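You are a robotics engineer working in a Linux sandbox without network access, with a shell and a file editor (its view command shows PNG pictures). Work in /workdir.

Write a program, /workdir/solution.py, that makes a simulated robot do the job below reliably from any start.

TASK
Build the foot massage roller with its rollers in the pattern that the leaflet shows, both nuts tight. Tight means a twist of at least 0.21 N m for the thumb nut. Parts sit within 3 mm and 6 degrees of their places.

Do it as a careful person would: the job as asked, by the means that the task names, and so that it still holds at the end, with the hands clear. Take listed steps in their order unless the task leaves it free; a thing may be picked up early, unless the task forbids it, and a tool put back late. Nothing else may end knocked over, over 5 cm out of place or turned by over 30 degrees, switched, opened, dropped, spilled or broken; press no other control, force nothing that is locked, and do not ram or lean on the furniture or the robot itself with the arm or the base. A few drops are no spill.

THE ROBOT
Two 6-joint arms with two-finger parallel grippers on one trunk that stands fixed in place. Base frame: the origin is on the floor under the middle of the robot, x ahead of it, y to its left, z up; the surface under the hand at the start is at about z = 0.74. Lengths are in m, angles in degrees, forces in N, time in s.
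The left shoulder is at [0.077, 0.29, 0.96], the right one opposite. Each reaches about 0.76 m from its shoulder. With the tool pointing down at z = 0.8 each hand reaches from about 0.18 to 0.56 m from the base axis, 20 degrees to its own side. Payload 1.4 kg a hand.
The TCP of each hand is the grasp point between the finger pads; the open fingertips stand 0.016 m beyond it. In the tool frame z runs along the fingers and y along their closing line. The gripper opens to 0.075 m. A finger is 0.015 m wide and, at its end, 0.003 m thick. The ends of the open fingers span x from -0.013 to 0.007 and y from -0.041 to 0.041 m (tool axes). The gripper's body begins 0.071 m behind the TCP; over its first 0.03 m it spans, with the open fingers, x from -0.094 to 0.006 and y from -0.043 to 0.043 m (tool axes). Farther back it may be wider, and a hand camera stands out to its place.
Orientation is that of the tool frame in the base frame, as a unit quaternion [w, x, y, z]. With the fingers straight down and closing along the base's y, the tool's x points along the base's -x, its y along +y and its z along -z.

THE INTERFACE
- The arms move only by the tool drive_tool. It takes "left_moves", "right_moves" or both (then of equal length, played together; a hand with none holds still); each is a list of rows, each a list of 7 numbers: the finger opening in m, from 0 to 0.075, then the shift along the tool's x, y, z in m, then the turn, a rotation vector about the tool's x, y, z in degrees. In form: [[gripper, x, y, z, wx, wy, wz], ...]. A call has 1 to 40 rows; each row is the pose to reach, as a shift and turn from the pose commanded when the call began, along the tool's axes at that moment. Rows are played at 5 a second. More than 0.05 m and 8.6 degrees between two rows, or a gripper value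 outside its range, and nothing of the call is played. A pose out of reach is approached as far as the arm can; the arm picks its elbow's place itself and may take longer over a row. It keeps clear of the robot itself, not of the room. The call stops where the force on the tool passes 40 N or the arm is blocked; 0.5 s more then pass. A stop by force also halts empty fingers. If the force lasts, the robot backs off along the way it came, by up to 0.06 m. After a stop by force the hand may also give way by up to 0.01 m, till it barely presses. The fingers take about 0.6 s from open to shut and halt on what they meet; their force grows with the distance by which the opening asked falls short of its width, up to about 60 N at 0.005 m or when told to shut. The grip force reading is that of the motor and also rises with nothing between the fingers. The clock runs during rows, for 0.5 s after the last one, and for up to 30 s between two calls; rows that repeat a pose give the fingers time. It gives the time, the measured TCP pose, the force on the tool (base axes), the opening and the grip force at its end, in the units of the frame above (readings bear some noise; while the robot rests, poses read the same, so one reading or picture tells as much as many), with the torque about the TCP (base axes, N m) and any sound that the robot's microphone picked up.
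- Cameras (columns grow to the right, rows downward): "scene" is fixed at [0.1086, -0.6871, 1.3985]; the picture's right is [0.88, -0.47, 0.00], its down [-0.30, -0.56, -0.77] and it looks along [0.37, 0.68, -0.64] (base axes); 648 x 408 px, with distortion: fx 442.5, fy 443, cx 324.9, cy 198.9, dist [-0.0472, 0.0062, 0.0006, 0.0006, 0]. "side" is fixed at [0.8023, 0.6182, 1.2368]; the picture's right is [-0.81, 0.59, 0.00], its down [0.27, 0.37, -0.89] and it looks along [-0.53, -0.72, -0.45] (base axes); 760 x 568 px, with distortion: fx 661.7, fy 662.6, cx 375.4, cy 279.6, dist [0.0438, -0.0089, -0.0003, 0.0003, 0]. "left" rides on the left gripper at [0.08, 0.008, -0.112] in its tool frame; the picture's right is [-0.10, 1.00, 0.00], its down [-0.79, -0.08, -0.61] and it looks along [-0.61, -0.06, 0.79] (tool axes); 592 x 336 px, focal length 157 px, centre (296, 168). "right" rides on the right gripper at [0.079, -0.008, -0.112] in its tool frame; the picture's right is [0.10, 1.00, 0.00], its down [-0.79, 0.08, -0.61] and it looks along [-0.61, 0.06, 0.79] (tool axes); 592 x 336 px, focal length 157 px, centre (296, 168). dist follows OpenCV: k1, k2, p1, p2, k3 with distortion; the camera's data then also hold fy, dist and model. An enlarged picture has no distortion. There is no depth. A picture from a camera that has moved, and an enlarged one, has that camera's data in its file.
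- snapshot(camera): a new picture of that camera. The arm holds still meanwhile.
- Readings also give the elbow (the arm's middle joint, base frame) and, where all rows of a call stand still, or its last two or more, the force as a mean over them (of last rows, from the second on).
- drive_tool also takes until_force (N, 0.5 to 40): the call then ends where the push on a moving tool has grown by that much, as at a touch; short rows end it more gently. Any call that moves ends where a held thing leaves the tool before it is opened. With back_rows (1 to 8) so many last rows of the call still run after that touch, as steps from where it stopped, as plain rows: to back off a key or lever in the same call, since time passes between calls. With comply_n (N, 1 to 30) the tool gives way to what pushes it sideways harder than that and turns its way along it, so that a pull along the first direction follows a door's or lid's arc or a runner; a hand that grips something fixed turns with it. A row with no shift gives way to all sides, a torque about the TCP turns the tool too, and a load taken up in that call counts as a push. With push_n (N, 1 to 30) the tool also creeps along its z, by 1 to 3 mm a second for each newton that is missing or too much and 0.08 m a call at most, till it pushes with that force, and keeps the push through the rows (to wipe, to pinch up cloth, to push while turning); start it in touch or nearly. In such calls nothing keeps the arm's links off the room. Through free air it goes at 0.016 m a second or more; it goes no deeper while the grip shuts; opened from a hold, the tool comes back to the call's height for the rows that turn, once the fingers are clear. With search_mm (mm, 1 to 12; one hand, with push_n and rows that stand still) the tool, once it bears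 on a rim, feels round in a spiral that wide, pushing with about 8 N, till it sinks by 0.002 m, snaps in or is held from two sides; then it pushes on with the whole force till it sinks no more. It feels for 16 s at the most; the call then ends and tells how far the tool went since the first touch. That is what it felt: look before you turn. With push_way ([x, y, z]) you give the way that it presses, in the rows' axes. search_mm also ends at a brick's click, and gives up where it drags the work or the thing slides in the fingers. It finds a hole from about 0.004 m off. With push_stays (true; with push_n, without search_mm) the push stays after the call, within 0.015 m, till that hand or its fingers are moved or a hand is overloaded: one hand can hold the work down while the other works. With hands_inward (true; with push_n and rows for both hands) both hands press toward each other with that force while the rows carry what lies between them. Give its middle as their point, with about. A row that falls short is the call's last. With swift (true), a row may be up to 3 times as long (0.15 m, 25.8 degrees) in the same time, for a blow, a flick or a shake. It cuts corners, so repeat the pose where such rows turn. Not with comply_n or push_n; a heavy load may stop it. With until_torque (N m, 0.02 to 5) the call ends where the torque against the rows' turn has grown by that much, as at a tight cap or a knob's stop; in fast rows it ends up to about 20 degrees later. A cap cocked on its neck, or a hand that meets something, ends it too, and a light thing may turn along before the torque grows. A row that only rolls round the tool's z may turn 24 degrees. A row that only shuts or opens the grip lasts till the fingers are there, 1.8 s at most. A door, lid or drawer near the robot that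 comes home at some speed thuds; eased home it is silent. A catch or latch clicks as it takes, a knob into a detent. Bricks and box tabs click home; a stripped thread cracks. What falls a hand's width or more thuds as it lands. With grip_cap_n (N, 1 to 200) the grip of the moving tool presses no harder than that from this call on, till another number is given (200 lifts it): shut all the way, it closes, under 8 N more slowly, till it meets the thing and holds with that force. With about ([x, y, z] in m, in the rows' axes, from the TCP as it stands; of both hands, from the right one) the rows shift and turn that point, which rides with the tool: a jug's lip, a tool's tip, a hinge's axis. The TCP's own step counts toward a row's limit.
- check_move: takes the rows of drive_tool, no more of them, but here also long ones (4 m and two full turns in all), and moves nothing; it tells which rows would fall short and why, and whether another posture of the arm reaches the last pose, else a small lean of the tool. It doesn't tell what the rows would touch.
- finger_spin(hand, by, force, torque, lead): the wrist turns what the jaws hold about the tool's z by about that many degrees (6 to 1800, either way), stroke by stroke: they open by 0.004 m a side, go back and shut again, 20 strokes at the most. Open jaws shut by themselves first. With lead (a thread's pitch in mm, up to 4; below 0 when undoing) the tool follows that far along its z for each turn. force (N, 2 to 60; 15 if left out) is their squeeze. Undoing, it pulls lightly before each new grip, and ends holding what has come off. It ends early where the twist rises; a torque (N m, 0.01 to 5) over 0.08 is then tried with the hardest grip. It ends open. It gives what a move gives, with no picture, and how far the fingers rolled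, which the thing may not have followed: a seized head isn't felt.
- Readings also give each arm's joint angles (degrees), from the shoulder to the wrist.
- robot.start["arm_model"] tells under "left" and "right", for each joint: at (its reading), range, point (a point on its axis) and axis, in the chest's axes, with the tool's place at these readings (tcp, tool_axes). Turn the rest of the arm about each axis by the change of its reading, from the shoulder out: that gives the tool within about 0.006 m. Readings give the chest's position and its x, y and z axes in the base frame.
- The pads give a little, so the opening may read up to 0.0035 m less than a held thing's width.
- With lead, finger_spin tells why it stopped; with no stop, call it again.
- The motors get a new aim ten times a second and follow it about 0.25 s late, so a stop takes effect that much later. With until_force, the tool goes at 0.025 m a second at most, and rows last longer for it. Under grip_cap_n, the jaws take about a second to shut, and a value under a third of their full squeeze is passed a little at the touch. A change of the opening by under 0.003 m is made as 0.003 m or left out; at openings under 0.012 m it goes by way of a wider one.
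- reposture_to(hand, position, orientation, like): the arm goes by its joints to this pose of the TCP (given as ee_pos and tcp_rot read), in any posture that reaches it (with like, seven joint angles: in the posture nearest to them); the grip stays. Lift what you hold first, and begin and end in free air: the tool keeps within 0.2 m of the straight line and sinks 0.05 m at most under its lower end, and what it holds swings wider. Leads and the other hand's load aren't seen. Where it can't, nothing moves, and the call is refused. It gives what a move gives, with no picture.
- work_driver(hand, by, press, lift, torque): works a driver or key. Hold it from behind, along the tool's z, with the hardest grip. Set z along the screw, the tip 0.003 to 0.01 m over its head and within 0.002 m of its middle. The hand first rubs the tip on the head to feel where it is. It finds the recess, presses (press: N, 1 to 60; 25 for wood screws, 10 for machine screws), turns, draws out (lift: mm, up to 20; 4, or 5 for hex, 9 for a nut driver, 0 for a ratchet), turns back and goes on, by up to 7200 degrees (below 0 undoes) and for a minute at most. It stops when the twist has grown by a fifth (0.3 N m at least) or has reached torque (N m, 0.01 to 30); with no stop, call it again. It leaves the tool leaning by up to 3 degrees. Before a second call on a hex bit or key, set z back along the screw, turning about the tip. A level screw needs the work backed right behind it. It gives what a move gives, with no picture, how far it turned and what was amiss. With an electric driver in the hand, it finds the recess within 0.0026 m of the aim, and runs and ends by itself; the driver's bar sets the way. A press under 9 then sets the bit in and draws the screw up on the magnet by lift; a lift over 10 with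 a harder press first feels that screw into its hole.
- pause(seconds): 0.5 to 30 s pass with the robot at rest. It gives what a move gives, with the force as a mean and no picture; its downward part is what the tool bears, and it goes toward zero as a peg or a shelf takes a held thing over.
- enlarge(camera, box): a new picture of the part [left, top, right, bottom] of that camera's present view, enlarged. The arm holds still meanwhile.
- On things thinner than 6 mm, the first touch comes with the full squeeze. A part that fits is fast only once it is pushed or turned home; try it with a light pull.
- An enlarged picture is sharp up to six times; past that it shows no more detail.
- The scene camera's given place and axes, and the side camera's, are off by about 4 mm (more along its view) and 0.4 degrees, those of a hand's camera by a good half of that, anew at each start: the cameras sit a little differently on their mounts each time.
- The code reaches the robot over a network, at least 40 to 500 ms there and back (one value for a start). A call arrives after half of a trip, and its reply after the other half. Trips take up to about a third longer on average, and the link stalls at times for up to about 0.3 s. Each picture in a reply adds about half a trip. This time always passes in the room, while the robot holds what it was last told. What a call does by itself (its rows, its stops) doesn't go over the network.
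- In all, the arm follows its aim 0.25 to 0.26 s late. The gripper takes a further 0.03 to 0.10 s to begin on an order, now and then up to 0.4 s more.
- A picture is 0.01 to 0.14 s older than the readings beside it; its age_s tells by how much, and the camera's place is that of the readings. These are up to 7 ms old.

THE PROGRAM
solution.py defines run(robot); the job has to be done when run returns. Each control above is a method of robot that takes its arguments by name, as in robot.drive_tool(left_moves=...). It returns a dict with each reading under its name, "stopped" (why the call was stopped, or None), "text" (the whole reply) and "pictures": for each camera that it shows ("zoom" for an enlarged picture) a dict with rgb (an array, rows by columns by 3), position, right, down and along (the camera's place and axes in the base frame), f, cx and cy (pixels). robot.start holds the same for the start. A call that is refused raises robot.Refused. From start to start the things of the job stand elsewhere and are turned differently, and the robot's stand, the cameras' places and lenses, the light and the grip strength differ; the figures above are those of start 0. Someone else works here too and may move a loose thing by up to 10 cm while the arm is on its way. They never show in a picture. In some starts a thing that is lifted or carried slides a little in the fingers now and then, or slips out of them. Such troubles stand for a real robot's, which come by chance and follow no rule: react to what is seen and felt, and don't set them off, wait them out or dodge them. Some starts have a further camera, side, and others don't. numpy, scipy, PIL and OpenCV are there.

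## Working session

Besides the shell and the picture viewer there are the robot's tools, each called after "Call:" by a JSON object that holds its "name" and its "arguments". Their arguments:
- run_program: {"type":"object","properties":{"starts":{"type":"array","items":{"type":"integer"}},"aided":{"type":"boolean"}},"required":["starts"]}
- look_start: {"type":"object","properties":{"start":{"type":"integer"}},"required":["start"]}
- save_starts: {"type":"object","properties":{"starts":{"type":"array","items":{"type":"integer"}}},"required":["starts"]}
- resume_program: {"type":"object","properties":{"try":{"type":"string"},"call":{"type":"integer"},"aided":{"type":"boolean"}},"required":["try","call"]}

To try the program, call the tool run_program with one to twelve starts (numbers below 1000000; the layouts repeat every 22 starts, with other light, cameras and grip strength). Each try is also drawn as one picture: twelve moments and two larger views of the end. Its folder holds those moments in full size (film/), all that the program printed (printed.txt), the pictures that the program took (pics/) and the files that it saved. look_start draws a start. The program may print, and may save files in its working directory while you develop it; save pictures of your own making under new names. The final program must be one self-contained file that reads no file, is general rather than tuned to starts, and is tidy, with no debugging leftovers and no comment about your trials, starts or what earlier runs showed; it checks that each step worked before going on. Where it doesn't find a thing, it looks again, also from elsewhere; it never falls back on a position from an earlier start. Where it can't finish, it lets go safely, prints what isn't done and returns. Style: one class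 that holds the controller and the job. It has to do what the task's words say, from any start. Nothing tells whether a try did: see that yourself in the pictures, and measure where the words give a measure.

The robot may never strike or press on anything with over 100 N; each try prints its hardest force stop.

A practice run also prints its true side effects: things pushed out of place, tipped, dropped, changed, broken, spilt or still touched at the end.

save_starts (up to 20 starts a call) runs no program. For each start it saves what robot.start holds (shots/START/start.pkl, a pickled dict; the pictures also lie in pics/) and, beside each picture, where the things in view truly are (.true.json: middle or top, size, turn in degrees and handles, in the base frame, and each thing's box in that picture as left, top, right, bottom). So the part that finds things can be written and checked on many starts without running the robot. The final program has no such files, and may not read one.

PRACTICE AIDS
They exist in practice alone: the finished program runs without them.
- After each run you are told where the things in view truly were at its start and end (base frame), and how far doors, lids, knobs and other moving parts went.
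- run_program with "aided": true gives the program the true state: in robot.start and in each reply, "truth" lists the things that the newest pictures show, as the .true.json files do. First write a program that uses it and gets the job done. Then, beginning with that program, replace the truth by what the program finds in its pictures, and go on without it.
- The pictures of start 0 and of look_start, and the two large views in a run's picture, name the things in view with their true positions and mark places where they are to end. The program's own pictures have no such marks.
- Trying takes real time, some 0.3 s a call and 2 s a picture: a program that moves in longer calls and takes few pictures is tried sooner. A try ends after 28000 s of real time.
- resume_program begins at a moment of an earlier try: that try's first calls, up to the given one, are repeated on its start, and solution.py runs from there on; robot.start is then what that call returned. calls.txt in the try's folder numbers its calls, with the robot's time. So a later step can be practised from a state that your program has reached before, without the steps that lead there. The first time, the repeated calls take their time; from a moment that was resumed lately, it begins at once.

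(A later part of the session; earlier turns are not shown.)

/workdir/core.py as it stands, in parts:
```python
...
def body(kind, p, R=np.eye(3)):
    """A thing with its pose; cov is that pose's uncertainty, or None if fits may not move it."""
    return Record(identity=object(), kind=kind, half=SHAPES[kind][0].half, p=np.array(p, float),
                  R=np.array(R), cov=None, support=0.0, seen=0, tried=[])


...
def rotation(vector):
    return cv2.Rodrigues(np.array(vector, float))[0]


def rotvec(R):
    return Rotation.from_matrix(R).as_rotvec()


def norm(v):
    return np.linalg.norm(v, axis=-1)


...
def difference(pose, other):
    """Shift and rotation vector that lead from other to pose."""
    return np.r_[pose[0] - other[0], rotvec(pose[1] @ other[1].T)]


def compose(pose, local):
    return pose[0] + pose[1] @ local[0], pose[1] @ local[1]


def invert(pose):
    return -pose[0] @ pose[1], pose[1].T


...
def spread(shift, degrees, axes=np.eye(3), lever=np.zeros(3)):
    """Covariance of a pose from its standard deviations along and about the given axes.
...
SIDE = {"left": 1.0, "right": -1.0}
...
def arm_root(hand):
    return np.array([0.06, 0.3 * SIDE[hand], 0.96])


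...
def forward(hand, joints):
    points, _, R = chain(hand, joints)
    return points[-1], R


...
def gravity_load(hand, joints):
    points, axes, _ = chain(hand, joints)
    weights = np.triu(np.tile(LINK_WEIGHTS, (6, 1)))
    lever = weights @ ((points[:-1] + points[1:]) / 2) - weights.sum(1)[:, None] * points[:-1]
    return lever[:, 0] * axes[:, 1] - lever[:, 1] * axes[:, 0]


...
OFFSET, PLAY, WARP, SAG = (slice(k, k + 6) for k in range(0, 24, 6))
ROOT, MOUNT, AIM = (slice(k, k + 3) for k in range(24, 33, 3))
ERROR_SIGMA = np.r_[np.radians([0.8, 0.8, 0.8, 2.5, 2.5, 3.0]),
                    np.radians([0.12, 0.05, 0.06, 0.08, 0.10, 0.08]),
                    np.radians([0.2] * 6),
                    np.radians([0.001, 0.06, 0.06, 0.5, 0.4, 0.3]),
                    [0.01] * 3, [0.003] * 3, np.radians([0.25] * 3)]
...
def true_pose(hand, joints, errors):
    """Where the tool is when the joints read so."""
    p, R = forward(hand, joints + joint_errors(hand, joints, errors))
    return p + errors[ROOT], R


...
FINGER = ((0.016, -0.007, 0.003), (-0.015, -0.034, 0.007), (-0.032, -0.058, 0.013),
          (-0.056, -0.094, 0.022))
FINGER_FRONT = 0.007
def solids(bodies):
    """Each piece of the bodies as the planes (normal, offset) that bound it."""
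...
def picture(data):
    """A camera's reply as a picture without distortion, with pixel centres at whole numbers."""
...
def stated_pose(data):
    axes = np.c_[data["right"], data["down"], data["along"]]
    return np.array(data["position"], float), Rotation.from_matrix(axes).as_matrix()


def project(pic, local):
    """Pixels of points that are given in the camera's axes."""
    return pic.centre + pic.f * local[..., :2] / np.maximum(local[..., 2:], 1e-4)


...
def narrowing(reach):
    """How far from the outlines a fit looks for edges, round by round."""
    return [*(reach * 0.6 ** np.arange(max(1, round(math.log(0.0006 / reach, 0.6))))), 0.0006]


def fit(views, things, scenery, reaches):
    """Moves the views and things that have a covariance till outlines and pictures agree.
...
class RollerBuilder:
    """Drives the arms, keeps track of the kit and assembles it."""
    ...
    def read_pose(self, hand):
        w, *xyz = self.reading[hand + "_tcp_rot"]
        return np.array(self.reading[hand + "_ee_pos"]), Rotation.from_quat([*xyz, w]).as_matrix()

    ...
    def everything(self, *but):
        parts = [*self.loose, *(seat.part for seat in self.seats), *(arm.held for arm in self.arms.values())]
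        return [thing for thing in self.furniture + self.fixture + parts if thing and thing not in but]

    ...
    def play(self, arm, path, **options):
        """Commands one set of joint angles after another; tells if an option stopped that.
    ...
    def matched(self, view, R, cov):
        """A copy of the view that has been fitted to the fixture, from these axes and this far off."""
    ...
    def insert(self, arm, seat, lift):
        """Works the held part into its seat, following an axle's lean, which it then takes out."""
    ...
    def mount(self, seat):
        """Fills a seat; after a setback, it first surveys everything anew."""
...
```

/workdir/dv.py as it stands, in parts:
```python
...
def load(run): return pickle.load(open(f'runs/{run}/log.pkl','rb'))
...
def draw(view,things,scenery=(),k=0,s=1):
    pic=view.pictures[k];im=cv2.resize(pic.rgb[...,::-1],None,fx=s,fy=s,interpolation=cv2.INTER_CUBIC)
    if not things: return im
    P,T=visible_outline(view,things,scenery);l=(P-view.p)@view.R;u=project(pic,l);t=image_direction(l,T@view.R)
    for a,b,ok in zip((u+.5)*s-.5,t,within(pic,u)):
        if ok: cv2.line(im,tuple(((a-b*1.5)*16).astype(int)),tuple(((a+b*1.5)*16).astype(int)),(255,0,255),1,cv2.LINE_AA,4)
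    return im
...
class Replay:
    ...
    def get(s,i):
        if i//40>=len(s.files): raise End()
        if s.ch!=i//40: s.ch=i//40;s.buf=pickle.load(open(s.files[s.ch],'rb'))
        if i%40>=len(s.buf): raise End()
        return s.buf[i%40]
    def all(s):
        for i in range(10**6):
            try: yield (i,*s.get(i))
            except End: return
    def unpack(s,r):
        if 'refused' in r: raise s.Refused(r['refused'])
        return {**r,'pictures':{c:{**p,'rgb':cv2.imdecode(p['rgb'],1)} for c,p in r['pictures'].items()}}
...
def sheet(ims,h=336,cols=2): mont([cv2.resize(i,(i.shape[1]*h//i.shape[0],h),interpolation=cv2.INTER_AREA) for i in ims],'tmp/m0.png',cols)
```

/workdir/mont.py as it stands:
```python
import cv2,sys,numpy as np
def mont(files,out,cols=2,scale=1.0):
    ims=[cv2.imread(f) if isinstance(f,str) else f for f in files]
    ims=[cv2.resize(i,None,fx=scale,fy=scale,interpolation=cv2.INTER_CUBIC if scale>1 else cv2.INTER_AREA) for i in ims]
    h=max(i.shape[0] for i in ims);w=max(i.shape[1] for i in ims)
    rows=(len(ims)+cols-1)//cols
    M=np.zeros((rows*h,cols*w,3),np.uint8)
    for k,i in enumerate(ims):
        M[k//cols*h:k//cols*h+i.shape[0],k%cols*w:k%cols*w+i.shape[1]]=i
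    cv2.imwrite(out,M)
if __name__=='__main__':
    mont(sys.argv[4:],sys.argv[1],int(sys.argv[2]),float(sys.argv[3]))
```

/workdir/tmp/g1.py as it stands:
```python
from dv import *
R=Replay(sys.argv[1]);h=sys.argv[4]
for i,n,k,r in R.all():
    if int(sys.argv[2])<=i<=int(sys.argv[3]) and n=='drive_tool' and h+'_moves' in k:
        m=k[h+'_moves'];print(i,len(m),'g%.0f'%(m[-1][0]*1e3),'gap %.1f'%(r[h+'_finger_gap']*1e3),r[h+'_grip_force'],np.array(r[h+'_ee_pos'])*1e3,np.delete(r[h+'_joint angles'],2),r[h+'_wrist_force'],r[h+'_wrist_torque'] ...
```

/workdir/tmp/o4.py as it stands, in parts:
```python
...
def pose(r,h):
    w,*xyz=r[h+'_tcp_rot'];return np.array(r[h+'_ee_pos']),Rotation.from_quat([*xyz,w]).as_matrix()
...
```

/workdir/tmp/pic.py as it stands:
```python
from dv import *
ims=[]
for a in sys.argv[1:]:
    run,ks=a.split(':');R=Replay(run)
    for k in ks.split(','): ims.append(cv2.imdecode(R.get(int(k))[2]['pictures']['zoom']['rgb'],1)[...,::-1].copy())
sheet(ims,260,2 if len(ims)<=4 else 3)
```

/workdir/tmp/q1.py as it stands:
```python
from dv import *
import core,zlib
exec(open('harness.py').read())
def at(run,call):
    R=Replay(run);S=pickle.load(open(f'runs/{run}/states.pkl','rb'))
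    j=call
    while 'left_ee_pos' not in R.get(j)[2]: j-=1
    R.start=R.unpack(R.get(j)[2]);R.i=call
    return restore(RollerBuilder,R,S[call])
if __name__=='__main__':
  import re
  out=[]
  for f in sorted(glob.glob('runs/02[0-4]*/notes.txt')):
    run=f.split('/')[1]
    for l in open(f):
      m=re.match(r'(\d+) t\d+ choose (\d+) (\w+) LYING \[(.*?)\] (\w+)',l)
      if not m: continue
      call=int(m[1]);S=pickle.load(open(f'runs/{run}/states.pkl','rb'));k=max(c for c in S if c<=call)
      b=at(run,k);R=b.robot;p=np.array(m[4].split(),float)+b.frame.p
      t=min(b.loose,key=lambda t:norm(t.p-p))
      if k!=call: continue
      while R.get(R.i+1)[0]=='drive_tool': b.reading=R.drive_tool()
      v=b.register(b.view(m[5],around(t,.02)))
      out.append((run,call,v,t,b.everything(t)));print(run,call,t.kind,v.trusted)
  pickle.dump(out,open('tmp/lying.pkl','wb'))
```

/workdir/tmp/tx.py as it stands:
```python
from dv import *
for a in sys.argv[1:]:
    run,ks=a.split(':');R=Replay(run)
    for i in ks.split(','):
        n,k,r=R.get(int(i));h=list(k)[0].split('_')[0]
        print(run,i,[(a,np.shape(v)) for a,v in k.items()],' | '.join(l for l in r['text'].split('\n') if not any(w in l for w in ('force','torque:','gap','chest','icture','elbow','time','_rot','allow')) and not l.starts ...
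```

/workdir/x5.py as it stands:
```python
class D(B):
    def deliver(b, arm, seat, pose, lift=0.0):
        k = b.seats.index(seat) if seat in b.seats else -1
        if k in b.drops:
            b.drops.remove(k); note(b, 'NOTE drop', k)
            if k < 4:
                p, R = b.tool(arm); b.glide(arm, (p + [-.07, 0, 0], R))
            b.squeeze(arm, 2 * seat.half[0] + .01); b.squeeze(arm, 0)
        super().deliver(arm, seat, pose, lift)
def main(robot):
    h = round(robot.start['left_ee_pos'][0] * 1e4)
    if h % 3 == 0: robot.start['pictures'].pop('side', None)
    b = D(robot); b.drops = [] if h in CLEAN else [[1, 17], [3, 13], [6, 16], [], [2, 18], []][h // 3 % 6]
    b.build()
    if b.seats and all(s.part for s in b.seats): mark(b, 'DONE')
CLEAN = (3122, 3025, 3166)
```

```bash
cd /workdir && tail -n 2 runs/033_start*/printed.txt | cut -c1-150 | grep calls; cat > tmp/g3.py <<'E'
from dv import *
import core
run=sys.argv[1];OUT=[]
old=RollerBuilder.register
def reg(b,view):
    v=old(b,view)
    if v.trusted and v.camera in b.arms:
        arm=b.arms[v.camera]
        keep=[(t.seen,t.support) for t in b.fixture]
        w=RollerBuilder.matched(b,v,v.R,spread(.004,1));w=Record(**{**vars(w),'cov':spread(.02,5)});fit([w],b.fixture,b.everything(),narrowing(.0015))
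        OUT.append((b.robot.i,v.camera,arm.looked_from.copy(),w.p,w.R,w.cov,[(t.seen,t.support) for t in b.fixture],arm.mount,arm.held.kind if arm.held else None,arm.errors.copy(),arm.command.copy(),b.reading[v.camera+'_wrist_force']))
    return v
RollerBuilder.register=reg
play(run,'x5.py',globals())
pickle.dump(OUT,open(f'tmp/K{run}.pkl','wb'));print(len(OUT))
E
(./py tmp/g3.py 033_start50 > tmp/g3_50.txt 2>&1 &) ; (./py tmp/g3.py 033_start59 > tmp/g3_59.txt 2>&1 &); awk '$1>=1150' runs/033_start77/notes.txt | cut -c1-170 | grep -v nochoice | head -60
```

```text
calls 646 real 1528 cpu 265
calls 1501 real 5249 cpu 212
calls 1074 real 4410 cpu 163
calls 453 real 1008 cpu 125
calls 446 real 998 cpu 152
calls 423 real 871 cpu 156
calls 466 real 1121 cpu 140
calls 482 real 1078 cpu 132
calls 953 real 4257 cpu 116
calls 461 real 1101 cpu 129
calls 1233 real 4323 cpu 183
calls 529 real 1033 cpu 108
1155 t1516 part nut True 0.76 0.90 146 [-0.46  0.34  1.58  0.15  0.43 -0.  ]
1156 t1523  settle 0.43 0 0.43
1164 t1536 part nut True 0.79 0.89 151 [-0.36  0.45  1.06  0.31  0.56 -0.  ]
1165 t1542  settle 0.54 0 0.54
1174 t1558 twist 45 7 0.51
1180 t1561 part nut True 0.79 0.87 138 [ 0.21  0.51  0.94  0.39 -0.06  0.  ]
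1181 t1564 MARK 18
1181 t1564 choose 18 nut up [-0.1  -0.29 -0.01] right (30, 0.008, 0) 2.92 3.81 0.00 70
1188 t1576  settle 10.01 2 0.95
1190 t1579 pick 0.86 28.70 [ 0.2   0.79 -0.02 -0.   -0.   -0.  ]
1190 t1579 MARK held
1195 t1583  seen ['le', 'ri', 'sc', 'si'] [-0.94 -1.44  1.26 -0.18  0.82 -0.01] 116 0.84
1196 t1587  settle 9.10 1 1.01
1200 t1587  seen ['le', 'ri', 'sc', 'si'] [ 0.02 -0.06 -0.19 -0.1   0.4  -0.03] 126 0.83
1200 t1587  settle 0.99 0 0.99
1202 t1592  lower 2.50 False pushed off [ 2.92  0.57 10.8 ] lag [ 1.97  0.84  8.27  0.36 -0.49  0.03] [0.9, 0.0, 6.5] 28.70
1207 t1596  seen ['le', 'ri', 'sc', 'si'] [-1.37  1.24  0.07  0.34  0.59 -0.01] 101 0.77
1212 t1600  seen ['le', 'ri', 'sc', 'si'] [-0.08 -0.45 -1.3  -0.45  0.7   0.  ] 103 0.80
1215 t1605  settle 1.23 3 0.57
1217 t1608  lower 2.50 False pushed off [ 4.3   0.68 10.2 ] lag [ 4.08  1.2   7.59  0.11 -1.38  0.06] [-0.7, -1.1, 6.5] 28.30
1218 t1612 SETBACK a place is out of the right hand's reach
1218 t1612 MARK setback
1219 t1616 SETBACK the right arm fell short of its goal
1219 t1616 MARK setback
1220 t1618 SETBACK the right arm fell short of its goal
1220 t1618 MARK setback
1221 t1621 SETBACK the right arm fell short of its goal
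1221 t1621 MARK setback
1222 t1623 SETBACK the right arm fell short of its goal
1222 t1623 MARK setback
1223 t1625 SETBACK the right arm fell short of its goal
1223 t1625 MARK setback
1225 t1630 SETBACK a move was stopped in row 6 (right hand): the arm was blocked; the commanded pose is now the measured one
1225 t1630 MARK setback
1227 t1634 SETBACK a move was stopped in row 6 (right hand): the arm was blocked; the commanded pose is now the measured one
1227 t1634 MARK setback
1229 t1638 SETBACK a move was stopped in row 6 (right hand): the arm was blocked (hand on something outside); the commanded pose is now the measured one
1229 t1638 MARK setback
```

```bash
cd /workdir && ./py tmp/g1.py 033_start77 1191 1224 right; ./py tmp/tx.py 033_start77:1203,1218,1219; ./py tmp/pic.py 033_start77:1204,1205,1207,1209,1210,1212
```

```text
1191 17 g0 gap 28.7 55.5 [ 498.6 -117.2  937.3] [ 18.5  35.3  68.9  56.5  67.9 -43.4] [0.7, 0.1, 1.0] [-0.05, 0.03, 0.0]  
1196 4 g0 gap 28.7 54.8 [ 497.5 -112.2  915.5] [ 19.   35.9  72.9  51.8  67.8 -42.7] [-0.1, -0.6, 0.8] [-0.03, 0.01, 0.04]  
1201 4 g0 gap 28.7 55.2 [ 499.5 -111.8  910.4] [ 18.9  36.   74.   50.1  67.8 -42.7] [0.4, -0.3, 8.0] [-0.03, 0.05, 0.06]  
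1202 5 g0 gap 28.7 55.3 [ 499.5 -111.3  910.4] [ 18.9  36.   74.1  50.   67.6 -42.7] [0.9, 0.0, 6.5] [-0.09, 0.04, -0.01]  
1203 15 g0 gap 28.7 55.2 [ 496.7 -109.2  910.4] [ 27.7  34.5  76.5  47.9 111.4  41.2] [-2.5, -1.5, 0.9] [0.04, -0.02, 0.08]  
1208 3 g0 gap 28.3 55.0 [ 497.6 -107.3  917. ] [ 27.7  34.4  75.2  49.  111.   41.3] [1.1, 1.1, -0.8] [-0.01, 0.0, 0.0]  
1213 2 g0 gap 28.3 54.4 [ 498.8 -106.6  913. ] [ 27.7  33.8  77.2  46.5 111.   41.3] [4.8, 2.1, 1.4] [-0.02, 0.05, 0.02]  
1214 2 g0 gap 28.3 55.2 [ 497.6 -107.2  913.6] [ 27.7  33.7  77.3  46.6 111.   41.2] [2.9, 2.3, -0.2] [0.01, -0.01, 0.03]  
1215 2 g0 gap 28.3 55.2 [ 497.8 -107.1  914.2] [ 27.7  33.6  77.3  46.6 111.   41.3] [0.7, 0.0, -0.5] [-0.03, 0.01, 0.01]  
1216 4 g0 gap 28.3 55.2 [ 501.4 -106.6  910.3] [ 27.7  33.7  78.4  44.5 111.3  41.1] [2.0, 1.1, 6.4] [-0.04, 0.11, -0.01]  
1217 5 g0 gap 28.3 54.9 [ 502.  -105.8  910.1] [ 27.8  33.5  78.8  43.9 111.5  41.1] [-0.7, -1.1, 6.5] [0.06, 0.04, 0.03]  
1218 15 g0 gap 28.0 54.5 [ 498.4 -106.1  910. ] [ 29.8  53.8  42.5  86.  121.5  93.8] [-4.2, -3.4, 1.4] [-0.03, 0.07, 0.05]  OOR
1219 19 g0 gap 28.3 55.5 [ 472.4 -316.1  895. ] [ -2.8   6.5 129.5  -4.2  88.7   0.5] [-1.2, 1.8, 17.4] [-0.11, 0.06, -0.01]  
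1220 7 g0 gap 28.0 54.5 [ 475.2 -308.7  894.3] [ -2.1   6.9 129.6  -5.2  87.9   0.8] [0.1, 2.2, 15.9] [-0.15, 0.08, -0.01]  
1221 7 g0 gap 28.0 54.9 [ 475.1 -305.7  893.8] [ -2.    6.9 129.6  -5.2  87.2   1.1] [0.8, 2.9, 15.2] [-0.1, -0.04, 0.02]  
1222 7 g0 gap 28.0 55.1 [ 475.1 -304.2  893. ] [ -1.9   7.  129.9  -5.6  86.9   1.1] [0.7, 4.0, 13.8] [-0.05, 0.02, -0.03]  
1223 7 g0 gap 28.0 55.4 [ 475.1 -303.8  892.1] [ -1.9   7.1 129.9  -5.6  86.9   1.3] [0.4, 3.5, 14.8] [-0.03, -0.28, -0.1]  
1224 7 g0 gap 28.0 55.2 [ 477.2 -302.1  891.3] [ -1.9   7.7 129.6  -6.1  86.6   2.2] [3.1, 3.5, 11.9] [0.12, -0.03, -0.03]  
033_start77 1203 [('right_moves', (15, 7)), ('until_torque', ())] right_ee_pos: [0.4967, -0.1092, 0.9104] | right_joint angles: [27.7, 34.5, 0.0, 76.5, 47.9, 111.4, 41.2]
033_start77 1218 [('right_moves', (15, 7)), ('until_torque', ())] right_ee_pos: [0.4984, -0.1061, 0.91] | right_joint angles: [29.8, 53.8, 0.0, 42.5, 86.0, 121.5, 93.8] | right hand out of reach, approached as far as the arm can: row 9 (row 9: joint 4 at its end (1 is at the shoulder); short by 0.003 m and 8.0 degrees)
033_start77 1219 [('right_moves', (19, 7))] right_ee_pos: [0.4724, -0.3161, 0.895] | right_joint angles: [-2.8, 6.5, 0.0, 129.5, -4.2, 88.7, 0.5]
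```

View /workdir/tmp/m0.png

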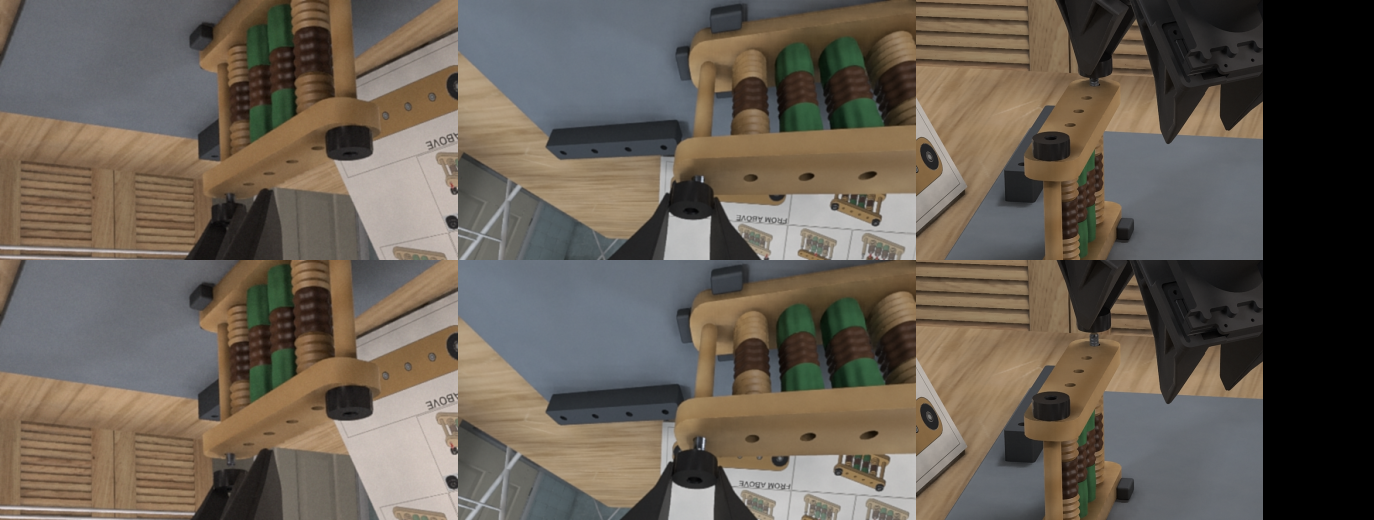

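```bash
cd /workdir && sleep 200; cat tmp/g3_50.txt tmp/g3_59.txt; ls tmp/K0*
```

```text
Giving up, as 6 attempts with the nut have failed. Not fitted: nut.
350
The massage roller is built and both nuts are tight.
241
tmp/K029_start23.pkl
tmp/K029_start26.pkl
tmp/K029_start28.pkl
tmp/K029_start30.pkl
tmp/K029_start32.pkl
tmp/K029_start33.pkl
tmp/K029_start37.pkl
tmp/K029_start40.pkl
tmp/K029_start41.pkl
tmp/K032_start46.pkl
tmp/K032_start50.pkl
tmp/K032_start53.pkl
tmp/K032_start54.pkl
tmp/K032_start56.pkl
tmp/K032_start59.pkl
tmp/K032_start64.pkl
tmp/K032_start65.pkl
```

```bash
cd /workdir && python3 - <<'E'
import glob,os,pickle
for f in glob.glob('tmp/K<*'):
    n=len(pickle.load(open(f,'rb')));os.rename(f,'tmp/J033_start%d.pkl'%(50 if n==350 else 59))
E
sed -i "s/run=sys.argv\[1\]/RUN=sys.argv[1]/; s/play(run/play(RUN/; s/K{run}/J{RUN}/" tmp/g3.py
(for r in 033_start77 033_start73 033_start46; do ./py tmp/g3.py $r; done > tmp/g3_x.txt 2>&1 &)
cat > tmp/g4.py <<'E'
from dv import *
from scipy.optimize import least_squares
def loadJ(run,h):
    D=[d for d in pickle.load(open(f'tmp/J{run}.pkl','rb')) if d[1]==h];out=[]
    for d in D:
        sup=sum(a*b for a,b in d[6])/(sum(a for a,b in d[6])+10)
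        if sup>.65 and all(np.abs(d[2]-o[2]).max()>.03 for o in out): out.append(d)
    return out
def model(h,q,e,x,mount,kinds,d):
    k=0;dq=e[OFFSET]+e[SAG]*gravity_load(h,q);pre=np.eye(3);g=gravity_load(h,q)
    for kind in kinds:
        v=x[k:k+6];k+=6
        if kind=='gain': dq=dq+.03*v*q
        if kind=='sin': dq=dq+.03*v*np.sin(q)
        if kind=='cos': dq=dq+.03*v*np.cos(q)
        if kind=='sin2': dq=dq+.02*v*np.sin(2*q)
        if kind=='cos2': dq=dq+.02*v*np.cos(2*q)
        if kind=='sin3': dq=dq+.02*v*np.sin(3*q)
        if kind=='cos3': dq=dq+.02*v*np.cos(3*q)
        if kind=='sign': dq=dq+.02*v*np.tanh(g/.05)
        if kind=='lag': dq=dq+.02*v*np.tanh((d[10]-q)/.005)
        if kind=='root': pre=rotation(.02*v[:3])
    p,R=forward(h,q+dq);p=arm_root(h)+pre@(p-arm_root(h))+e[ROOT];R=pre@R
    return p+R@(mount[0]+e[MOUNT]),R@rotation(e[AIM])@mount[1]
def solve(D,h,kinds,sig=ERROR_SIGMA):
    W=[np.linalg.inv(np.linalg.cholesky(d[5]+spread(.0005,.1))) for d in D]
    def res(z):
        return np.r_[np.concatenate([w@difference((d[3],d[4]),model(h,d[2],z[:33]*sig,z[33:],d[7],kinds,d)) for w,d in zip(W,D)]),z]
    r=least_squares(res,np.zeros(33+6*len(kinds)),loss='soft_l1',f_scale=2,max_nfev=12)
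    return r
if __name__=='__main__':
  for a in sys.argv[1:]:
    run,h=a.split(':');D=loadJ(run,h);print(a,len(D))
    for kinds in ([],['gain'],['sin','cos'],['sin2','cos2'],['sin3','cos3'],['sign'],['lag'],['root']):
        r=solve(D,h,kinds);print(kinds,round(2*r.cost),r.x[33:])
    s=ERROR_SIGMA.copy();s[AIM]*=10;r=solve(D,h,[],s);print('aim',round(2*r.cost),np.degrees(r.x[:33]*s)[AIM])
    s=ERROR_SIGMA.copy();s[SAG]*=10;r=solve(D,h,[],s);print('sag',round(2*r.cost),np.degrees(r.x[:33]*s)[SAG])
E
./py tmp/g4.py 033_start50:left 033_start50:right 033_start59:left
```

```text
033_start50:left 96
[] 2579 []
['gain'] 2515 [-0.08  0.66 -0.01  0.3  -0.02 -0.03]
['sin', 'cos'] 2360 [-0.02 -1.29 -0.04 -0.06 -0.1  -0.02 -0.62 -0.76 -0.73  0.03  0.71 -0.04]
['sin2', 'cos2'] 2345 [-0.01 -0.9  -0.03  0.   -0.33 -0.01 -0.32  0.37 -0.36 -0.04  0.22 -0.01]
['sin3', 'cos3'] 2313 [ 0.01 -0.25  0.03  0.07 -0.46 -0.   -0.2   0.38 -0.21  0.01  0.06  0.01]
['sign'] 2544 [ 0.   -0.93 -0.21  0.11  0.21  0.22]
['lag'] 2409 [-0.11 -0.1   0.02  0.   -0.05 -0.05]
['root'] 2514 [-0.07 -0.45  0.33  0.    0.    0.  ]
aim 2578 [ 0.12 -0.1  -0.48]
sag 2569 [-0.    0.1  -0.06  0.77 -0.91  3.2 ]
033_start50:right 74
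[] 842 []
['gain'] 814 [ 0.04 -0.04  0.02 -0.1  -0.61  0.13]
['sin', 'cos'] 805 [-0.    0.08  0.05 -0.33 -0.6   0.14 -0.11 -0.09  0.06  0.13  0.12  0.04]
['sin2', 'cos2'] 808 [ 0.02  0.01 -0.02 -0.11 -0.43  0.13 -0.04 -0.08  0.03 -0.15  0.06  0.02]
['sin3', 'cos3'] 812 [ 0.02 -0.03 -0.06  0.04 -0.23  0.09 -0.03 -0.02  0.   -0.13  0.04  0.02]
['sign'] 809 [-0.   -0.14 -0.3  -0.11 -0.03 -1.17]
['lag'] 773 [-0.14 -0.02  0.02  0.02 -0.06 -0.05]
['root'] 597 [-0.29 -0.6  -0.29  0.    0.    0.  ]
aim 841 [-0.15  0.18  0.55]
sag 834 [-0.    0.07  0.1  -0.17 -0.02 -7.14]
033_start59:left 41
[] 559 []
['gain'] 535 [-0.11 -0.21 -0.09 -0.16  0.14  0.11]
['sin', 'cos'] 530 [-0.14 -0.27 -0.07 -0.01  0.21  0.07  0.02 -0.07  0.05 -0.13 -0.25 -0.34]
['sin2', 'cos2'] 526 [ 0.01 -0.25 -0.   -0.02  0.15  0.1  -0.1   0.17  0.04  0.08 -0.1  -0.17]
['sin3', 'cos3'] 509 [ 0.04 -0.14 -0.03 -0.14  0.09  0.14 -0.06  0.21  0.06 -0.02 -0.03 -0.14]
['sign'] 541 [ 0.   -0.22 -0.21  0.01 -0.09 -0.83]
['lag'] 471 [-0.15 -0.07 -0.01 -0.04 -0.01 -0.02]
['root'] 430 [ 0.61 -0.15  0.76  0.    0.    0.  ]
aim 559 [-0.05 -0.07 -0.16]
sag 611 [ 0.    0.08 -0.01  0.11 -1.1  -0.08]
```

```bash
cd /workdir && cat > tmp/g5.py <<'E'
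from dv import *
sys.path.insert(0,'tmp');from g4 import *
run,h=sys.argv[1].split(':');D=loadJ(run,h);kinds=['root']
r=solve(D[:int(sys.argv[2])],h,kinds);e=r.x[:33]*ERROR_SIGMA;print(2*r.cost,np.degrees(e[OFFSET]),np.degrees(e[SAG]),r.x[33:])
np.set_printoptions(precision=1,formatter={'float':lambda v:'%5.1f'%v})
for d in D:
    q=d[2];m=model(h,q,e,r.x[33:],d[7],kinds,d);df=difference((d[3],d[4]),m)
    J=np.array([difference(model(h,q+n,e,r.x[33:],d[7],kinds,d),m) for n in 1e-5*np.eye(6)]).T/1e-5
    C=d[5]+spread(.0003,.05);P=np.eye(6)*np.radians(1)**2;dq=P@J.T@np.linalg.solve(J@P@J.T+C,df)
    chi=df@np.linalg.solve(d[5]+spread(.0005,.1),df)
    if chi>float(sys.argv[3]): print('%4d'%d[0],np.degrees(q).astype(int),df*[1e3,1e3,1e3,57.3,57.3,57.3],np.degrees(dq),int(chi),gravity_load(h,q)[3:5],(d[8] or '')[:3])
E
./py tmp/g5.py 033_start50:left 30 25
```

```text
719.9657203607637 [ 0.16 -0.91 -0.84  5.57 -2.24  0.42] [ 0.    0.09  0.07  0.66  0.43 -0.  ] [-0.06 -0.42  0.29  0.    0.    0.  ]
   8 [-18  18  -4 -32 -10 -40] [  0.9  -2.9  -0.0   0.4  -0.0   0.0] [ -0.5   0.4  -0.4  -0.0   0.5   0.4] 26 [  0.3   0.0] 
  10 [-25  24 -13 -15   1  24] [ 15.2   0.9  10.0  -0.3   2.5   0.2] [  0.6   0.7  -1.6   1.2  -0.6  -0.3] 53 [  0.0   0.0] 
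  12 [ -2  12   3 -19   1  20] [ 11.0  -1.0   3.2  -0.1   1.8  -0.1] [ -0.2   1.3  -1.2   0.6  -0.0   0.2] 34 [ -0.0   0.0] 
  18 [  2  46 -50 -15   0 -13] [ -6.6  -5.2  -0.0   0.2  -0.1  -0.6] [ -0.8  -2.1   3.6  -1.2   0.2   0.1] 209 [  0.3  -0.0] 
  20 [-15  45 -45 -19   9  23] [ -4.2  -2.6  -1.9   0.0  -0.2  -0.1] [ -0.4  -0.9   1.8  -0.8   0.1   0.3] 61 [  0.3  -0.0] 
 317 [-23  41 -28 -27 -13 -54] [  1.2   3.2  -0.9  -0.0  -0.0   0.3] [  0.5   0.1   0.1  -0.1  -0.1  -0.2] 43 [  0.3   0.0] flu
 324 [-24  39 -25 -31 -14 -53] [  0.9   2.9  -0.9  -0.0  -0.1   0.2] [  0.4  -0.0   0.2  -0.3  -0.0  -0.2] 36 [  0.3   0.0] flu
 342 [-24  39 -27 -28 -14 -53] [  1.4   1.9   1.1   0.0  -0.2   0.2] [  0.3   0.1  -0.4   0.1   0.1  -0.2] 28 [  0.3   0.0] 
 386 [-32  51 -45 -23 -12 -46] [ -3.2  -4.4   0.5   0.4   0.1  -0.7] [ -0.8  -0.1   0.3   0.2   0.3   0.1] 106 [  0.3   0.0] rib
 397 [-30  54 -51 -18 -14 -48] [ -7.0  -7.0   0.2   0.3   0.2  -1.0] [ -1.3  -0.7   1.3  -0.1   0.2   0.3] 351 [  0.3   0.0] rib
 417 [-29  52 -49 -19 -14 -49] [ -5.0  -3.5   0.4  -0.0   0.1  -0.5] [ -0.7  -1.0   1.7  -0.6   0.0   0.2] 141 [  0.3   0.0] 
 561 [ -6  52 -28 -48   1  -3] [ -3.1  -4.0  -0.4   0.2  -0.4  -0.1] [ -0.3  -0.3   0.3   0.3  -0.0   0.0] 47 [  0.5  -0.0] 
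 648 [  5   1  53 -88  -1  -5] [ -3.0   0.6  -1.3  -0.1  -0.1   0.1] [  0.2  -0.5   0.6  -0.1  -0.0   0.0] 33 [  0.7  -0.0] flu
 663 [ -34   13   42 -130   15    3] [ -1.3   4.3  -2.0  -0.2  -0.7  -0.1] [  0.4  -0.4   1.2  -1.4  -0.4  -0.3] 29 [  1.3  -0.0] flu
 686 [ 12  54 -26 -45  16  44] [ -1.0  -2.2  -0.8  -0.2   0.1  -0.3] [ -0.3   0.1   0.1   0.0  -0.1   0.0] 32 [  0.3  -0.1] 
 698 [  5   8  41 -74   1  -5] [ -2.2  -0.2  -1.7   0.1   0.0   0.3] [  0.0  -0.0   0.4  -0.1   0.3   0.3] 26 [  0.4  -0.0] rib
 709 [-25  29 -22 -30   9  18] [  3.7  -1.5   0.3   0.1   0.1   0.2] [  0.1   1.0  -1.4   0.5   0.1   0.1] 45 [  0.4  -0.0] 
 713 [-21  21 -10 -16   1  31] [  6.9  -1.0   0.8   0.0   0.6   0.2] [  0.2   1.3  -1.7   0.6  -0.1   0.0] 58 [  0.0   0.1] 
 715 [  3  11   3 -18   1  26] [  2.1   5.1   3.3  -1.1   0.8  -0.2] [  0.9   0.5  -0.7   0.8  -1.0  -1.1] 63 [ -0.0   0.0] 
 717 [ 19  20  -9 -16   2 -24] [ 14.8   5.5   7.9  -0.8   2.5  -0.1] [  0.5   0.2  -0.8   0.8  -0.4  -0.5] 46 [  0.0  -0.1] 
 721 [  5  42 -43 -22   0  -5] [ -2.5  -3.0   0.7   0.3   0.0  -0.2] [ -0.2  -0.3   0.4   0.1  -0.0  -0.1] 25 [  0.4  -0.0] 
 723 [-12  43 -47 -15   9  31] [ -2.2  -4.1   1.1   0.0   0.3  -0.3] [ -0.6  -0.1  -0.0   0.4   0.0   0.3] 94 [  0.3  -0.0] 
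 758 [ -38   16   37 -128   19    5] [ -1.0   3.7  -1.7  -0.2  -0.7  -0.1] [  0.3  -0.4   1.1  -1.3  -0.3  -0.3] 31 [  1.3  -0.0] rib
 770 [ -38   19   38 -131   18    7] [ -0.6   3.6  -0.9  -0.2  -0.5  -0.2] [  0.3  -0.4   0.9  -1.0  -0.4  -0.3] 26 [  1.3  -0.0] rib
 789 [-19  58 -40 -34 -25 -69] [ -8.1  -7.1   1.0   0.3  -0.5  -0.7] [ -1.0  -1.7   3.1  -1.3   0.2   0.3] 355 [  0.3   0.1] 
 836 [-22  40 -24 -32 -24 -66] [ -0.4   1.7   1.2   0.1  -0.3   0.3] [  0.1  -0.3   0.3  -0.3   0.3   0.2] 27 [  0.4   0.1] rai
 841 [-23  40 -29 -27 -24 -67] [ -5.1  -4.6   2.3  -0.0  -1.2   0.4] [ -0.8  -0.3   0.2  -1.0   0.5   1.2] 62 [  0.3   0.1] rai
 850 [-23  40 -27 -29 -23 -67] [ -5.2  -4.5   2.1  -0.0  -1.3   0.4] [ -0.8  -0.3   0.2  -1.0   0.5   1.2] 52 [  0.3   0.1] rai
 933 [-18  27  -9 -43   2   1] [  3.8  -0.2   2.5   0.1   0.4   0.2] [  0.2   0.6  -0.9   0.3   0.0  -0.0] 26 [  0.5  -0.0] 
1059 [-18  28  -4 -49   2   2] [  0.4  -4.5   2.7   0.7   0.3   0.4] [ -0.5   0.4  -0.8   0.6   0.8   0.6] 30 [  0.5  -0.0] 
1106 [-35  28  -5 -68   0  -4] [  2.4   2.3   2.8   0.0  -0.1  -0.0] [  0.4  -0.1  -0.4   0.3  -0.3  -0.4] 47 [  0.9  -0.0] 
1116 [-27  54 -47 -23 -36 -72] [-10.6  -3.5   1.4   0.1  -0.4  -0.4] [ -0.8  -1.7   3.1  -1.3  -0.1   0.4] 289 [  0.3   0.2] 
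1126 [-27  56 -52 -22 -40 -72] [-13.6  -6.8   1.1  -0.1  -0.3  -0.8] [ -1.1  -2.0   3.9  -1.5  -0.5   0.2] 636 [  0.4   0.2] 
1145 [-28  27 -18 -13   1  19] [  1.8   2.6   4.6  -0.6   0.3   0.1] [  0.5  -0.3  -0.4   0.5  -0.6  -0.4] 51 [  0.0   0.0] 
1147 [ -7  13   2 -18   1  17] [  6.2  -0.6  -0.2  -0.2   0.8  -0.0] [  0.0   1.0  -0.6   0.0  -0.2  -0.1] 38 [ -0.0   0.0] 
1153 [  1  42 -42 -20  -3 -20] [ -5.5  -2.6  -0.9   0.2  -0.5  -0.1] [ -0.2  -1.2   1.9  -0.8  -0.0  -0.0] 44 [  0.4  -0.0] 
1203 [-27  32 -27 -30   4   8] [ 10.8   0.9   2.7  -0.3   1.6   0.3] [  0.8   1.2  -1.5   0.5  -0.9  -0.4] 61 [  0.5  -0.0] 
1207 [-27  25 -15 -15   2  22] [  1.3   3.4   3.7  -0.7   0.1   0.1] [  0.6  -0.4  -0.3   0.3  -0.7  -0.4] 44 [  0.0   0.0] 
1209 [ -4  12   3 -19   2  20] [ 10.3   0.1   1.9  -0.2   1.6  -0.0] [  0.1   1.1  -0.8   0.1  -0.1  -0.1] 35 [ -0.0   0.0] 
1215 [  2  41 -41 -22  -1 -15] [ -4.5   0.5  -1.0  -0.2  -0.5  -0.3] [  0.1  -1.0   1.7  -0.7  -0.4  -0.4] 40 [  0.4  -0.0] 
1217 [-16  42 -42 -21   9  21] [ -4.3  -1.9  -1.5  -0.0  -0.6   0.0] [ -0.3  -0.8   1.3  -0.7   0.1   0.3] 25 [  0.4  -0.0] 
1279 [-12  45 -49 -14  10  32] [ -5.0  -2.0   2.0  -0.4   0.2  -0.6] [ -0.3  -0.6   0.5   0.3  -0.6  -0.2] 123 [  0.3  -0.0] 
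1317 [-27  55 -49 -23 -34 -71] [-11.4  -3.5   1.6   0.0  -0.4  -0.5] [ -0.9  -2.1   3.8  -1.6  -0.0   0.4] 371 [  0.4   0.2] 
1353 [-27  56 -50 -22 -36 -73] [-10.4  -5.1  -2.3  -0.3  -0.2  -0.7] [ -0.7  -1.1   1.9  -0.0  -0.4   0.0] 381 [  0.3   0.2] 
1375 [-28  33 -30 -30   4   6] [  5.7  -0.0   1.4  -0.2   0.5   0.1] [  0.4   0.6  -0.7  -0.1  -0.4  -0.3] 30 [  0.5  -0.0] 
1379 [-28  25 -16 -15   1  20] [  4.1   1.1   5.3  -0.5   0.6   0.2] [  0.4  -0.0  -0.8   0.6  -0.5  -0.2] 44 [  0.0   0.0] 
1387 [  1  42 -43 -20  -2 -17] [ -4.8  -2.8  -0.1   0.2  -0.3  -0.2] [ -0.3  -1.0   1.6  -0.5   0.1  -0.0] 50 [  0.4  -0.0] 
1389 [-17  43 -45 -20   8  19] [ -1.6  -0.8   1.8  -0.3   0.2  -0.3] [ -0.2  -0.2   0.1   0.2  -0.4  -0.0] 38 [  0.4  -0.0] 
```

```bash
cd /workdir && cat > tmp/g6.py <<'E'
from dv import *
sys.path.insert(0,'tmp');from g4 import *
run,h=sys.argv[1].split(':');D=loadJ(run,h)
e=D[12][9]
np.set_printoptions(precision=1,formatter={'float':lambda v:'%5.1f'%v})
rows=[];Q=[]
for d in D:
    q=d[2];m=d[7];R=d[4]@(rotation(e[AIM])@m[1]).T;p=d[3]-R@(m[0]+e[MOUNT])
    if np.sqrt(np.trace(d[5][:3,:3]))>float(sys.argv[2]) or any(np.abs(q-o).max()<.07 for o in Q): continue
    Q.append(q)
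    f=forward(h,q);t=true_pose(h,q,e*np.r_[[1]*6,[0]*12,[1]*15])
    rows.append((norm(t[0]-f[0]),'%4d'%d[0],np.degrees(q).astype(int),(f[0]*1e3).astype(int),(p-f[0])*1e3,round(norm(p-f[0])*1e3,1),(t[0]-f[0])*1e3,round(norm(t[0]-f[0])*1e3,1),np.degrees(rotvec(R@f[1].T))))
for r in sorted(rows,key=lambda r:r[0]): print(*r[1:])
E
./py tmp/g6.py 033_start50:left .0008
```

```text
 423 [-10  35  -2 -41  12  79] [490 215 844] [ -4.0   4.5  -0.9] 6.1 [ -1.5   3.1  -3.0] 4.6 [ -1.9   5.1   0.9]
 943 [-15  38 -23 -23 -17 -80] [502 165 914] [ -5.1   7.7  -1.1] 9.3 [ -5.0   5.9  -2.0] 8.0 [ -0.6   4.9   0.8]
 921 [-13  24   1 -53 -19 -37] [498 163 921] [ -3.2   6.0  -4.3] 8.0 [ -2.6   4.8  -6.5] 8.5 [ -0.6   5.1   0.0]
 580 [-19  35 -16 -36 -17 -58] [502 126 914] [ -3.7  10.0  -4.3] 11.5 [ -3.8   7.0  -3.7] 8.8 [ -0.2   5.2   0.8]
 789 [-19  58 -40 -34 -25 -69] [565  81 838] [-13.1   2.7  -3.8] 14.0 [ -2.9   8.3  -2.4] 9.1 [  0.2   5.0  -0.2]
 587 [-19  34 -13 -40 -16 -57] [506 125 912] [ -3.7   9.6  -3.4] 10.8 [ -3.4   7.1  -4.7] 9.2 [ -0.2   5.0   0.6]
 568 [-19  38 -23 -29 -14 -58] [504 133 917] [ -3.9  10.4  -3.8] 11.8 [ -4.7   7.4  -2.9] 9.2 [ -0.2   5.2   0.9]
 317 [-23  41 -28 -27 -13 -54] [500 100 918] [ -3.1  13.8  -4.2] 14.7 [ -4.5   8.9  -2.8] 10.4 [  0.1   5.2   0.8]
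 292 [-23  45 -35 -19  -5 -56] [501 126 915] [ -4.6  10.2  -2.8] 11.5 [ -5.3   9.1  -1.9] 10.7 [  0.2   5.2   0.8]
  20 [-15  45 -45 -19   9  23] [539 176 966] [-10.3   5.6  -6.0] 13.2 [ -9.0   7.6  -4.3] 12.5 [ -0.8   5.1   0.2]
 417 [-29  52 -49 -19 -14 -49] [505  35 927] [-10.5   9.7  -3.7] 14.7 [ -5.3  12.4  -3.1] 13.8 [  0.8   5.3  -0.0]
 895 [-48  53 -24 -62   0  -2] [ 442 -126  824] [  3.3  18.9 -12.0] 22.6 [  5.1  13.0  -8.0] 16.1 [  2.7   5.1  -0.2]
 509 [ -41   23   36 -125   38   17] [478  53 892] [  9.6   9.6 -17.6] 22.2 [ 14.0   2.1 -22.5] 26.6 [  2.3   4.4  -1.8]
 669 [ -34   16   42 -131   15    4] [482  57 926] [  8.0   9.3 -21.7] 24.9 [ 13.7   1.5 -24.9] 28.5 [  2.0   4.6  -1.7]
```

```bash
cd /workdir && cat > tmp/g7.py <<'E'
from dv import *
sys.path.insert(0,'tmp');from g4 import *
run,h=sys.argv[1].split(':');D={d[0]:d for d in pickle.load(open(f'tmp/J{run}.pkl','rb')) if d[1]==h};R=Replay(run);b=RollerBuilder(R)
for c in map(int,sys.argv[2:]):
    n,k,r=R.get(c);j=c
    while 'left_ee_pos' not in R.get(j)[2]: j-=1
    b.reading=R.get(j)[2];z=r['pictures']['zoom'];read=compose(stated_pose(z),invert(D[c][7]))
    side=SIDE[h];q=np.radians(np.delete(b.reading[h+"_joint angles"],2)-[0,0,90,90,90,0])*[-side,1,1,1,side,side]
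    M=[1e3]*3+[57.3]*3
    print(c,j,'cam-read',difference(read,b.read_pose(h))*M,'fk-read',difference(forward(h,q),b.read_pose(h))*M,z.get('age_s'),b.reading['chest position'],np.degrees(D[c][10]-q))
print([k for k in r if k!='pictures'],r['text'][:900])
E
./py tmp/g7.py 033_start50:left 18 20 292 317 386 397 417 789 895 943 1106 1116 1126 1317
```

```text
18 17 cam-read [-0.16 -0.4   0.12  0.1  -0.08 -0.05] fk-read [-0.01  0.25 -0.21  0.05  0.   -0.01] 0.042 [-0.0, -0.0001, 0.9599] [-0.24  0.7  -0.18 -0.16 -0.43  0.3 ]
20 19 cam-read [-0.2  -0.32 -0.1   0.11 -0.07 -0.02] fk-read [ 0.11  0.04  0.07  0.07 -0.07 -0.  ] 0.031 [-0.0, -0.0001, 0.9599] [-0.14 -1.67  1.3  -1.12  0.6   0.26]
292 291 cam-read [ 0.03  0.16  0.25 -0.01 -0.07 -0.13] fk-read [ 0.13  0.11  0.29  0.01  0.04 -0.06] 0.036 [-0.0, -0.0001, 0.9599] [ 0.22 -0.99  0.39 -0.48 -0.59 -0.36]
317 316 cam-read [-0.13 -0.03  0.11  0.08 -0.08 -0.03] fk-read [ 0.3  -0.03 -0.02  0.08  0.01  0.02] 0.032 [-0.0, -0.0001, 0.9599] [-0.3  -1.16  0.73 -0.84 -0.58 -0.54]
386 385 cam-read [-0.06  0.01  0.1   0.01 -0.14 -0.11] fk-read [-0.    0.04  0.24  0.   -0.02 -0.11] 0.033 [-0.0, -0.0001, 0.9599] [ 0.55 -0.55  0.37 -0.55 -0.52 -0.75]
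397 396 cam-read [-0.02  0.42  0.03  0.02 -0.23 -0.03] fk-read [-0.07 -0.01 -0.08  0.01 -0.09  0.03] 0.033 [-0.0, -0.0001, 0.9599] [ 0.14 -1.31  0.73 -0.83 -0.1  -0.07]
417 416 cam-read [ 0.22  0.34  0.15 -0.06 -0.17  0.06] fk-read [ 0.32 -0.26  0.27 -0.12 -0.07  0.07] 0.039 [-0.0, -0.0001, 0.9599] [-0.58  1.06 -0.55  0.57 -0.6   0.19]
789 787 cam-read [-0.09  0.11  0.02 -0.08 -0.14 -0.05] fk-read [ 0.13 -0.36  0.24 -0.12 -0.07 -0.06] 0.025 [-0.0, -0.0001, 0.9599] [ 0.21  0.83  1.13 -0.96 -0.34 -0.3 ]
895 893 cam-read [-0.27  0.34  0.41 -0.   -0.08  0.06] fk-read [-0.08 -0.04 -0.31 -0.04  0.09  0.08] 0.045 [-0.0, -0.0001, 0.9599] [-0.04 -1.37  1.28 -0.73  0.34  0.32]
943 942 cam-read [ 0.2   0.31  0.13 -0.06 -0.06 -0.12] fk-read [ 0.03 -0.29 -0.11 -0.02  0.1  -0.11] 0.057 [-0.0, -0.0001, 0.9599] [ 0.1   0.    0.21 -0.09 -0.09 -0.03]
1106 1105 cam-read [-0.07 -0.04  0.03  0.05 -0.17  0.05] fk-read [-0.05 -0.37  0.04  0.01 -0.05  0.01] 0.038 [-0.0, -0.0001, 0.9599] [-0.3   0.69  1.29 -0.89  0.25  0.09]
1116 1115 cam-read [ 0.06  0.33 -0.14 -0.01 -0.14 -0.02] fk-read [ 0.1  -0.01 -0.23  0.01 -0.01 -0.02] 0.036 [-0.0, -0.0001, 0.9599] [-0.18 -0.12  0.5  -0.16 -0.17 -0.21]
1126 1125 cam-read [ 0.19  0.17 -0.06 -0.1  -0.19 -0.  ] fk-read [ 0.15 -0.2   0.05 -0.07 -0.12 -0.08] 0.039 [-0.0, -0.0001, 0.9599] [ 0.01 -0.26  1.71 -0.62  0.02 -0.1 ]
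1317 1316 cam-read [ 0.23  0.03 -0.42 -0.03 -0.15  0.  ] fk-read [-0.04 -0.2   0.09  0.01 -0.05 -0.05] 0.036 [-0.0, -0.0001, 0.9599] [-0.08  0.11  0.14  0.03 -0.19 -0.  ]
['stopped', 'text', '1.79 times; it has an f, cx and cy of its own', 'truth'] 1.79 times; it has an f, cx and cy of its own
```

```bash
cd /workdir && cat > tmp/g8.py <<'E'
from dv import *
sys.path.insert(0,'tmp');from g4 import *
from q1 import at
RUN,h='033_start50','left';A={d[0]:d for d in pickle.load(open(f'tmp/J{RUN}.pkl','rb')) if d[1]==h}
b=at(RUN,1073);R=b.robot;e=b.arms[h].errors;ims=[]
def wire(im,v,pose,gap,col):
    for s in (-1,1):
        for x in (0,1):
            P=np.array([((back,FINGER_FRONT)[x],s*gap/2,z) for z,back,t in FINGER])@pose[1].T+pose[0]
            cv2.polylines(im,[(project(v.pictures[0],(P-v.p)@v.R)*16).astype(np.int32)],0,col,1,cv2.LINE_AA,4)
for c in (1116,1126):
    d=A[c];m=d[7];Rt=d[4]@(rotation(e[AIM])@m[1]).T;p=d[3]-Rt@(m[0]+e[MOUNT])
    v=Record(p=d[3],R=d[4],pictures=[picture(R.unpack(R.get(c)[2])['pictures']['zoom'])],blockers=solids([]))
    ims.append(draw(v,b.fixture+[b.seats[16].part,b.seats[17].part,body('nut',b.seats[18].p+.007*Z)],b.everything()))
    for k,cam in ((2,'scene'),(3,'side')):
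        v=Record(**vars(b.stands[cam]),pictures=[picture(R.unpack(R.get(c+k)[2])['pictures']['zoom'])],blockers=solids([]))
        im=draw(v,b.fixture+[b.seats[16].part]);wire(im,v,true_pose(h,d[2],e),.044,(0,255,0));wire(im,v,(p,Rt),.044,(0,0,255));ims.append(im)
sheet(ims,380,3)
E
./py tmp/g8.py
```

```text
(no output)
```

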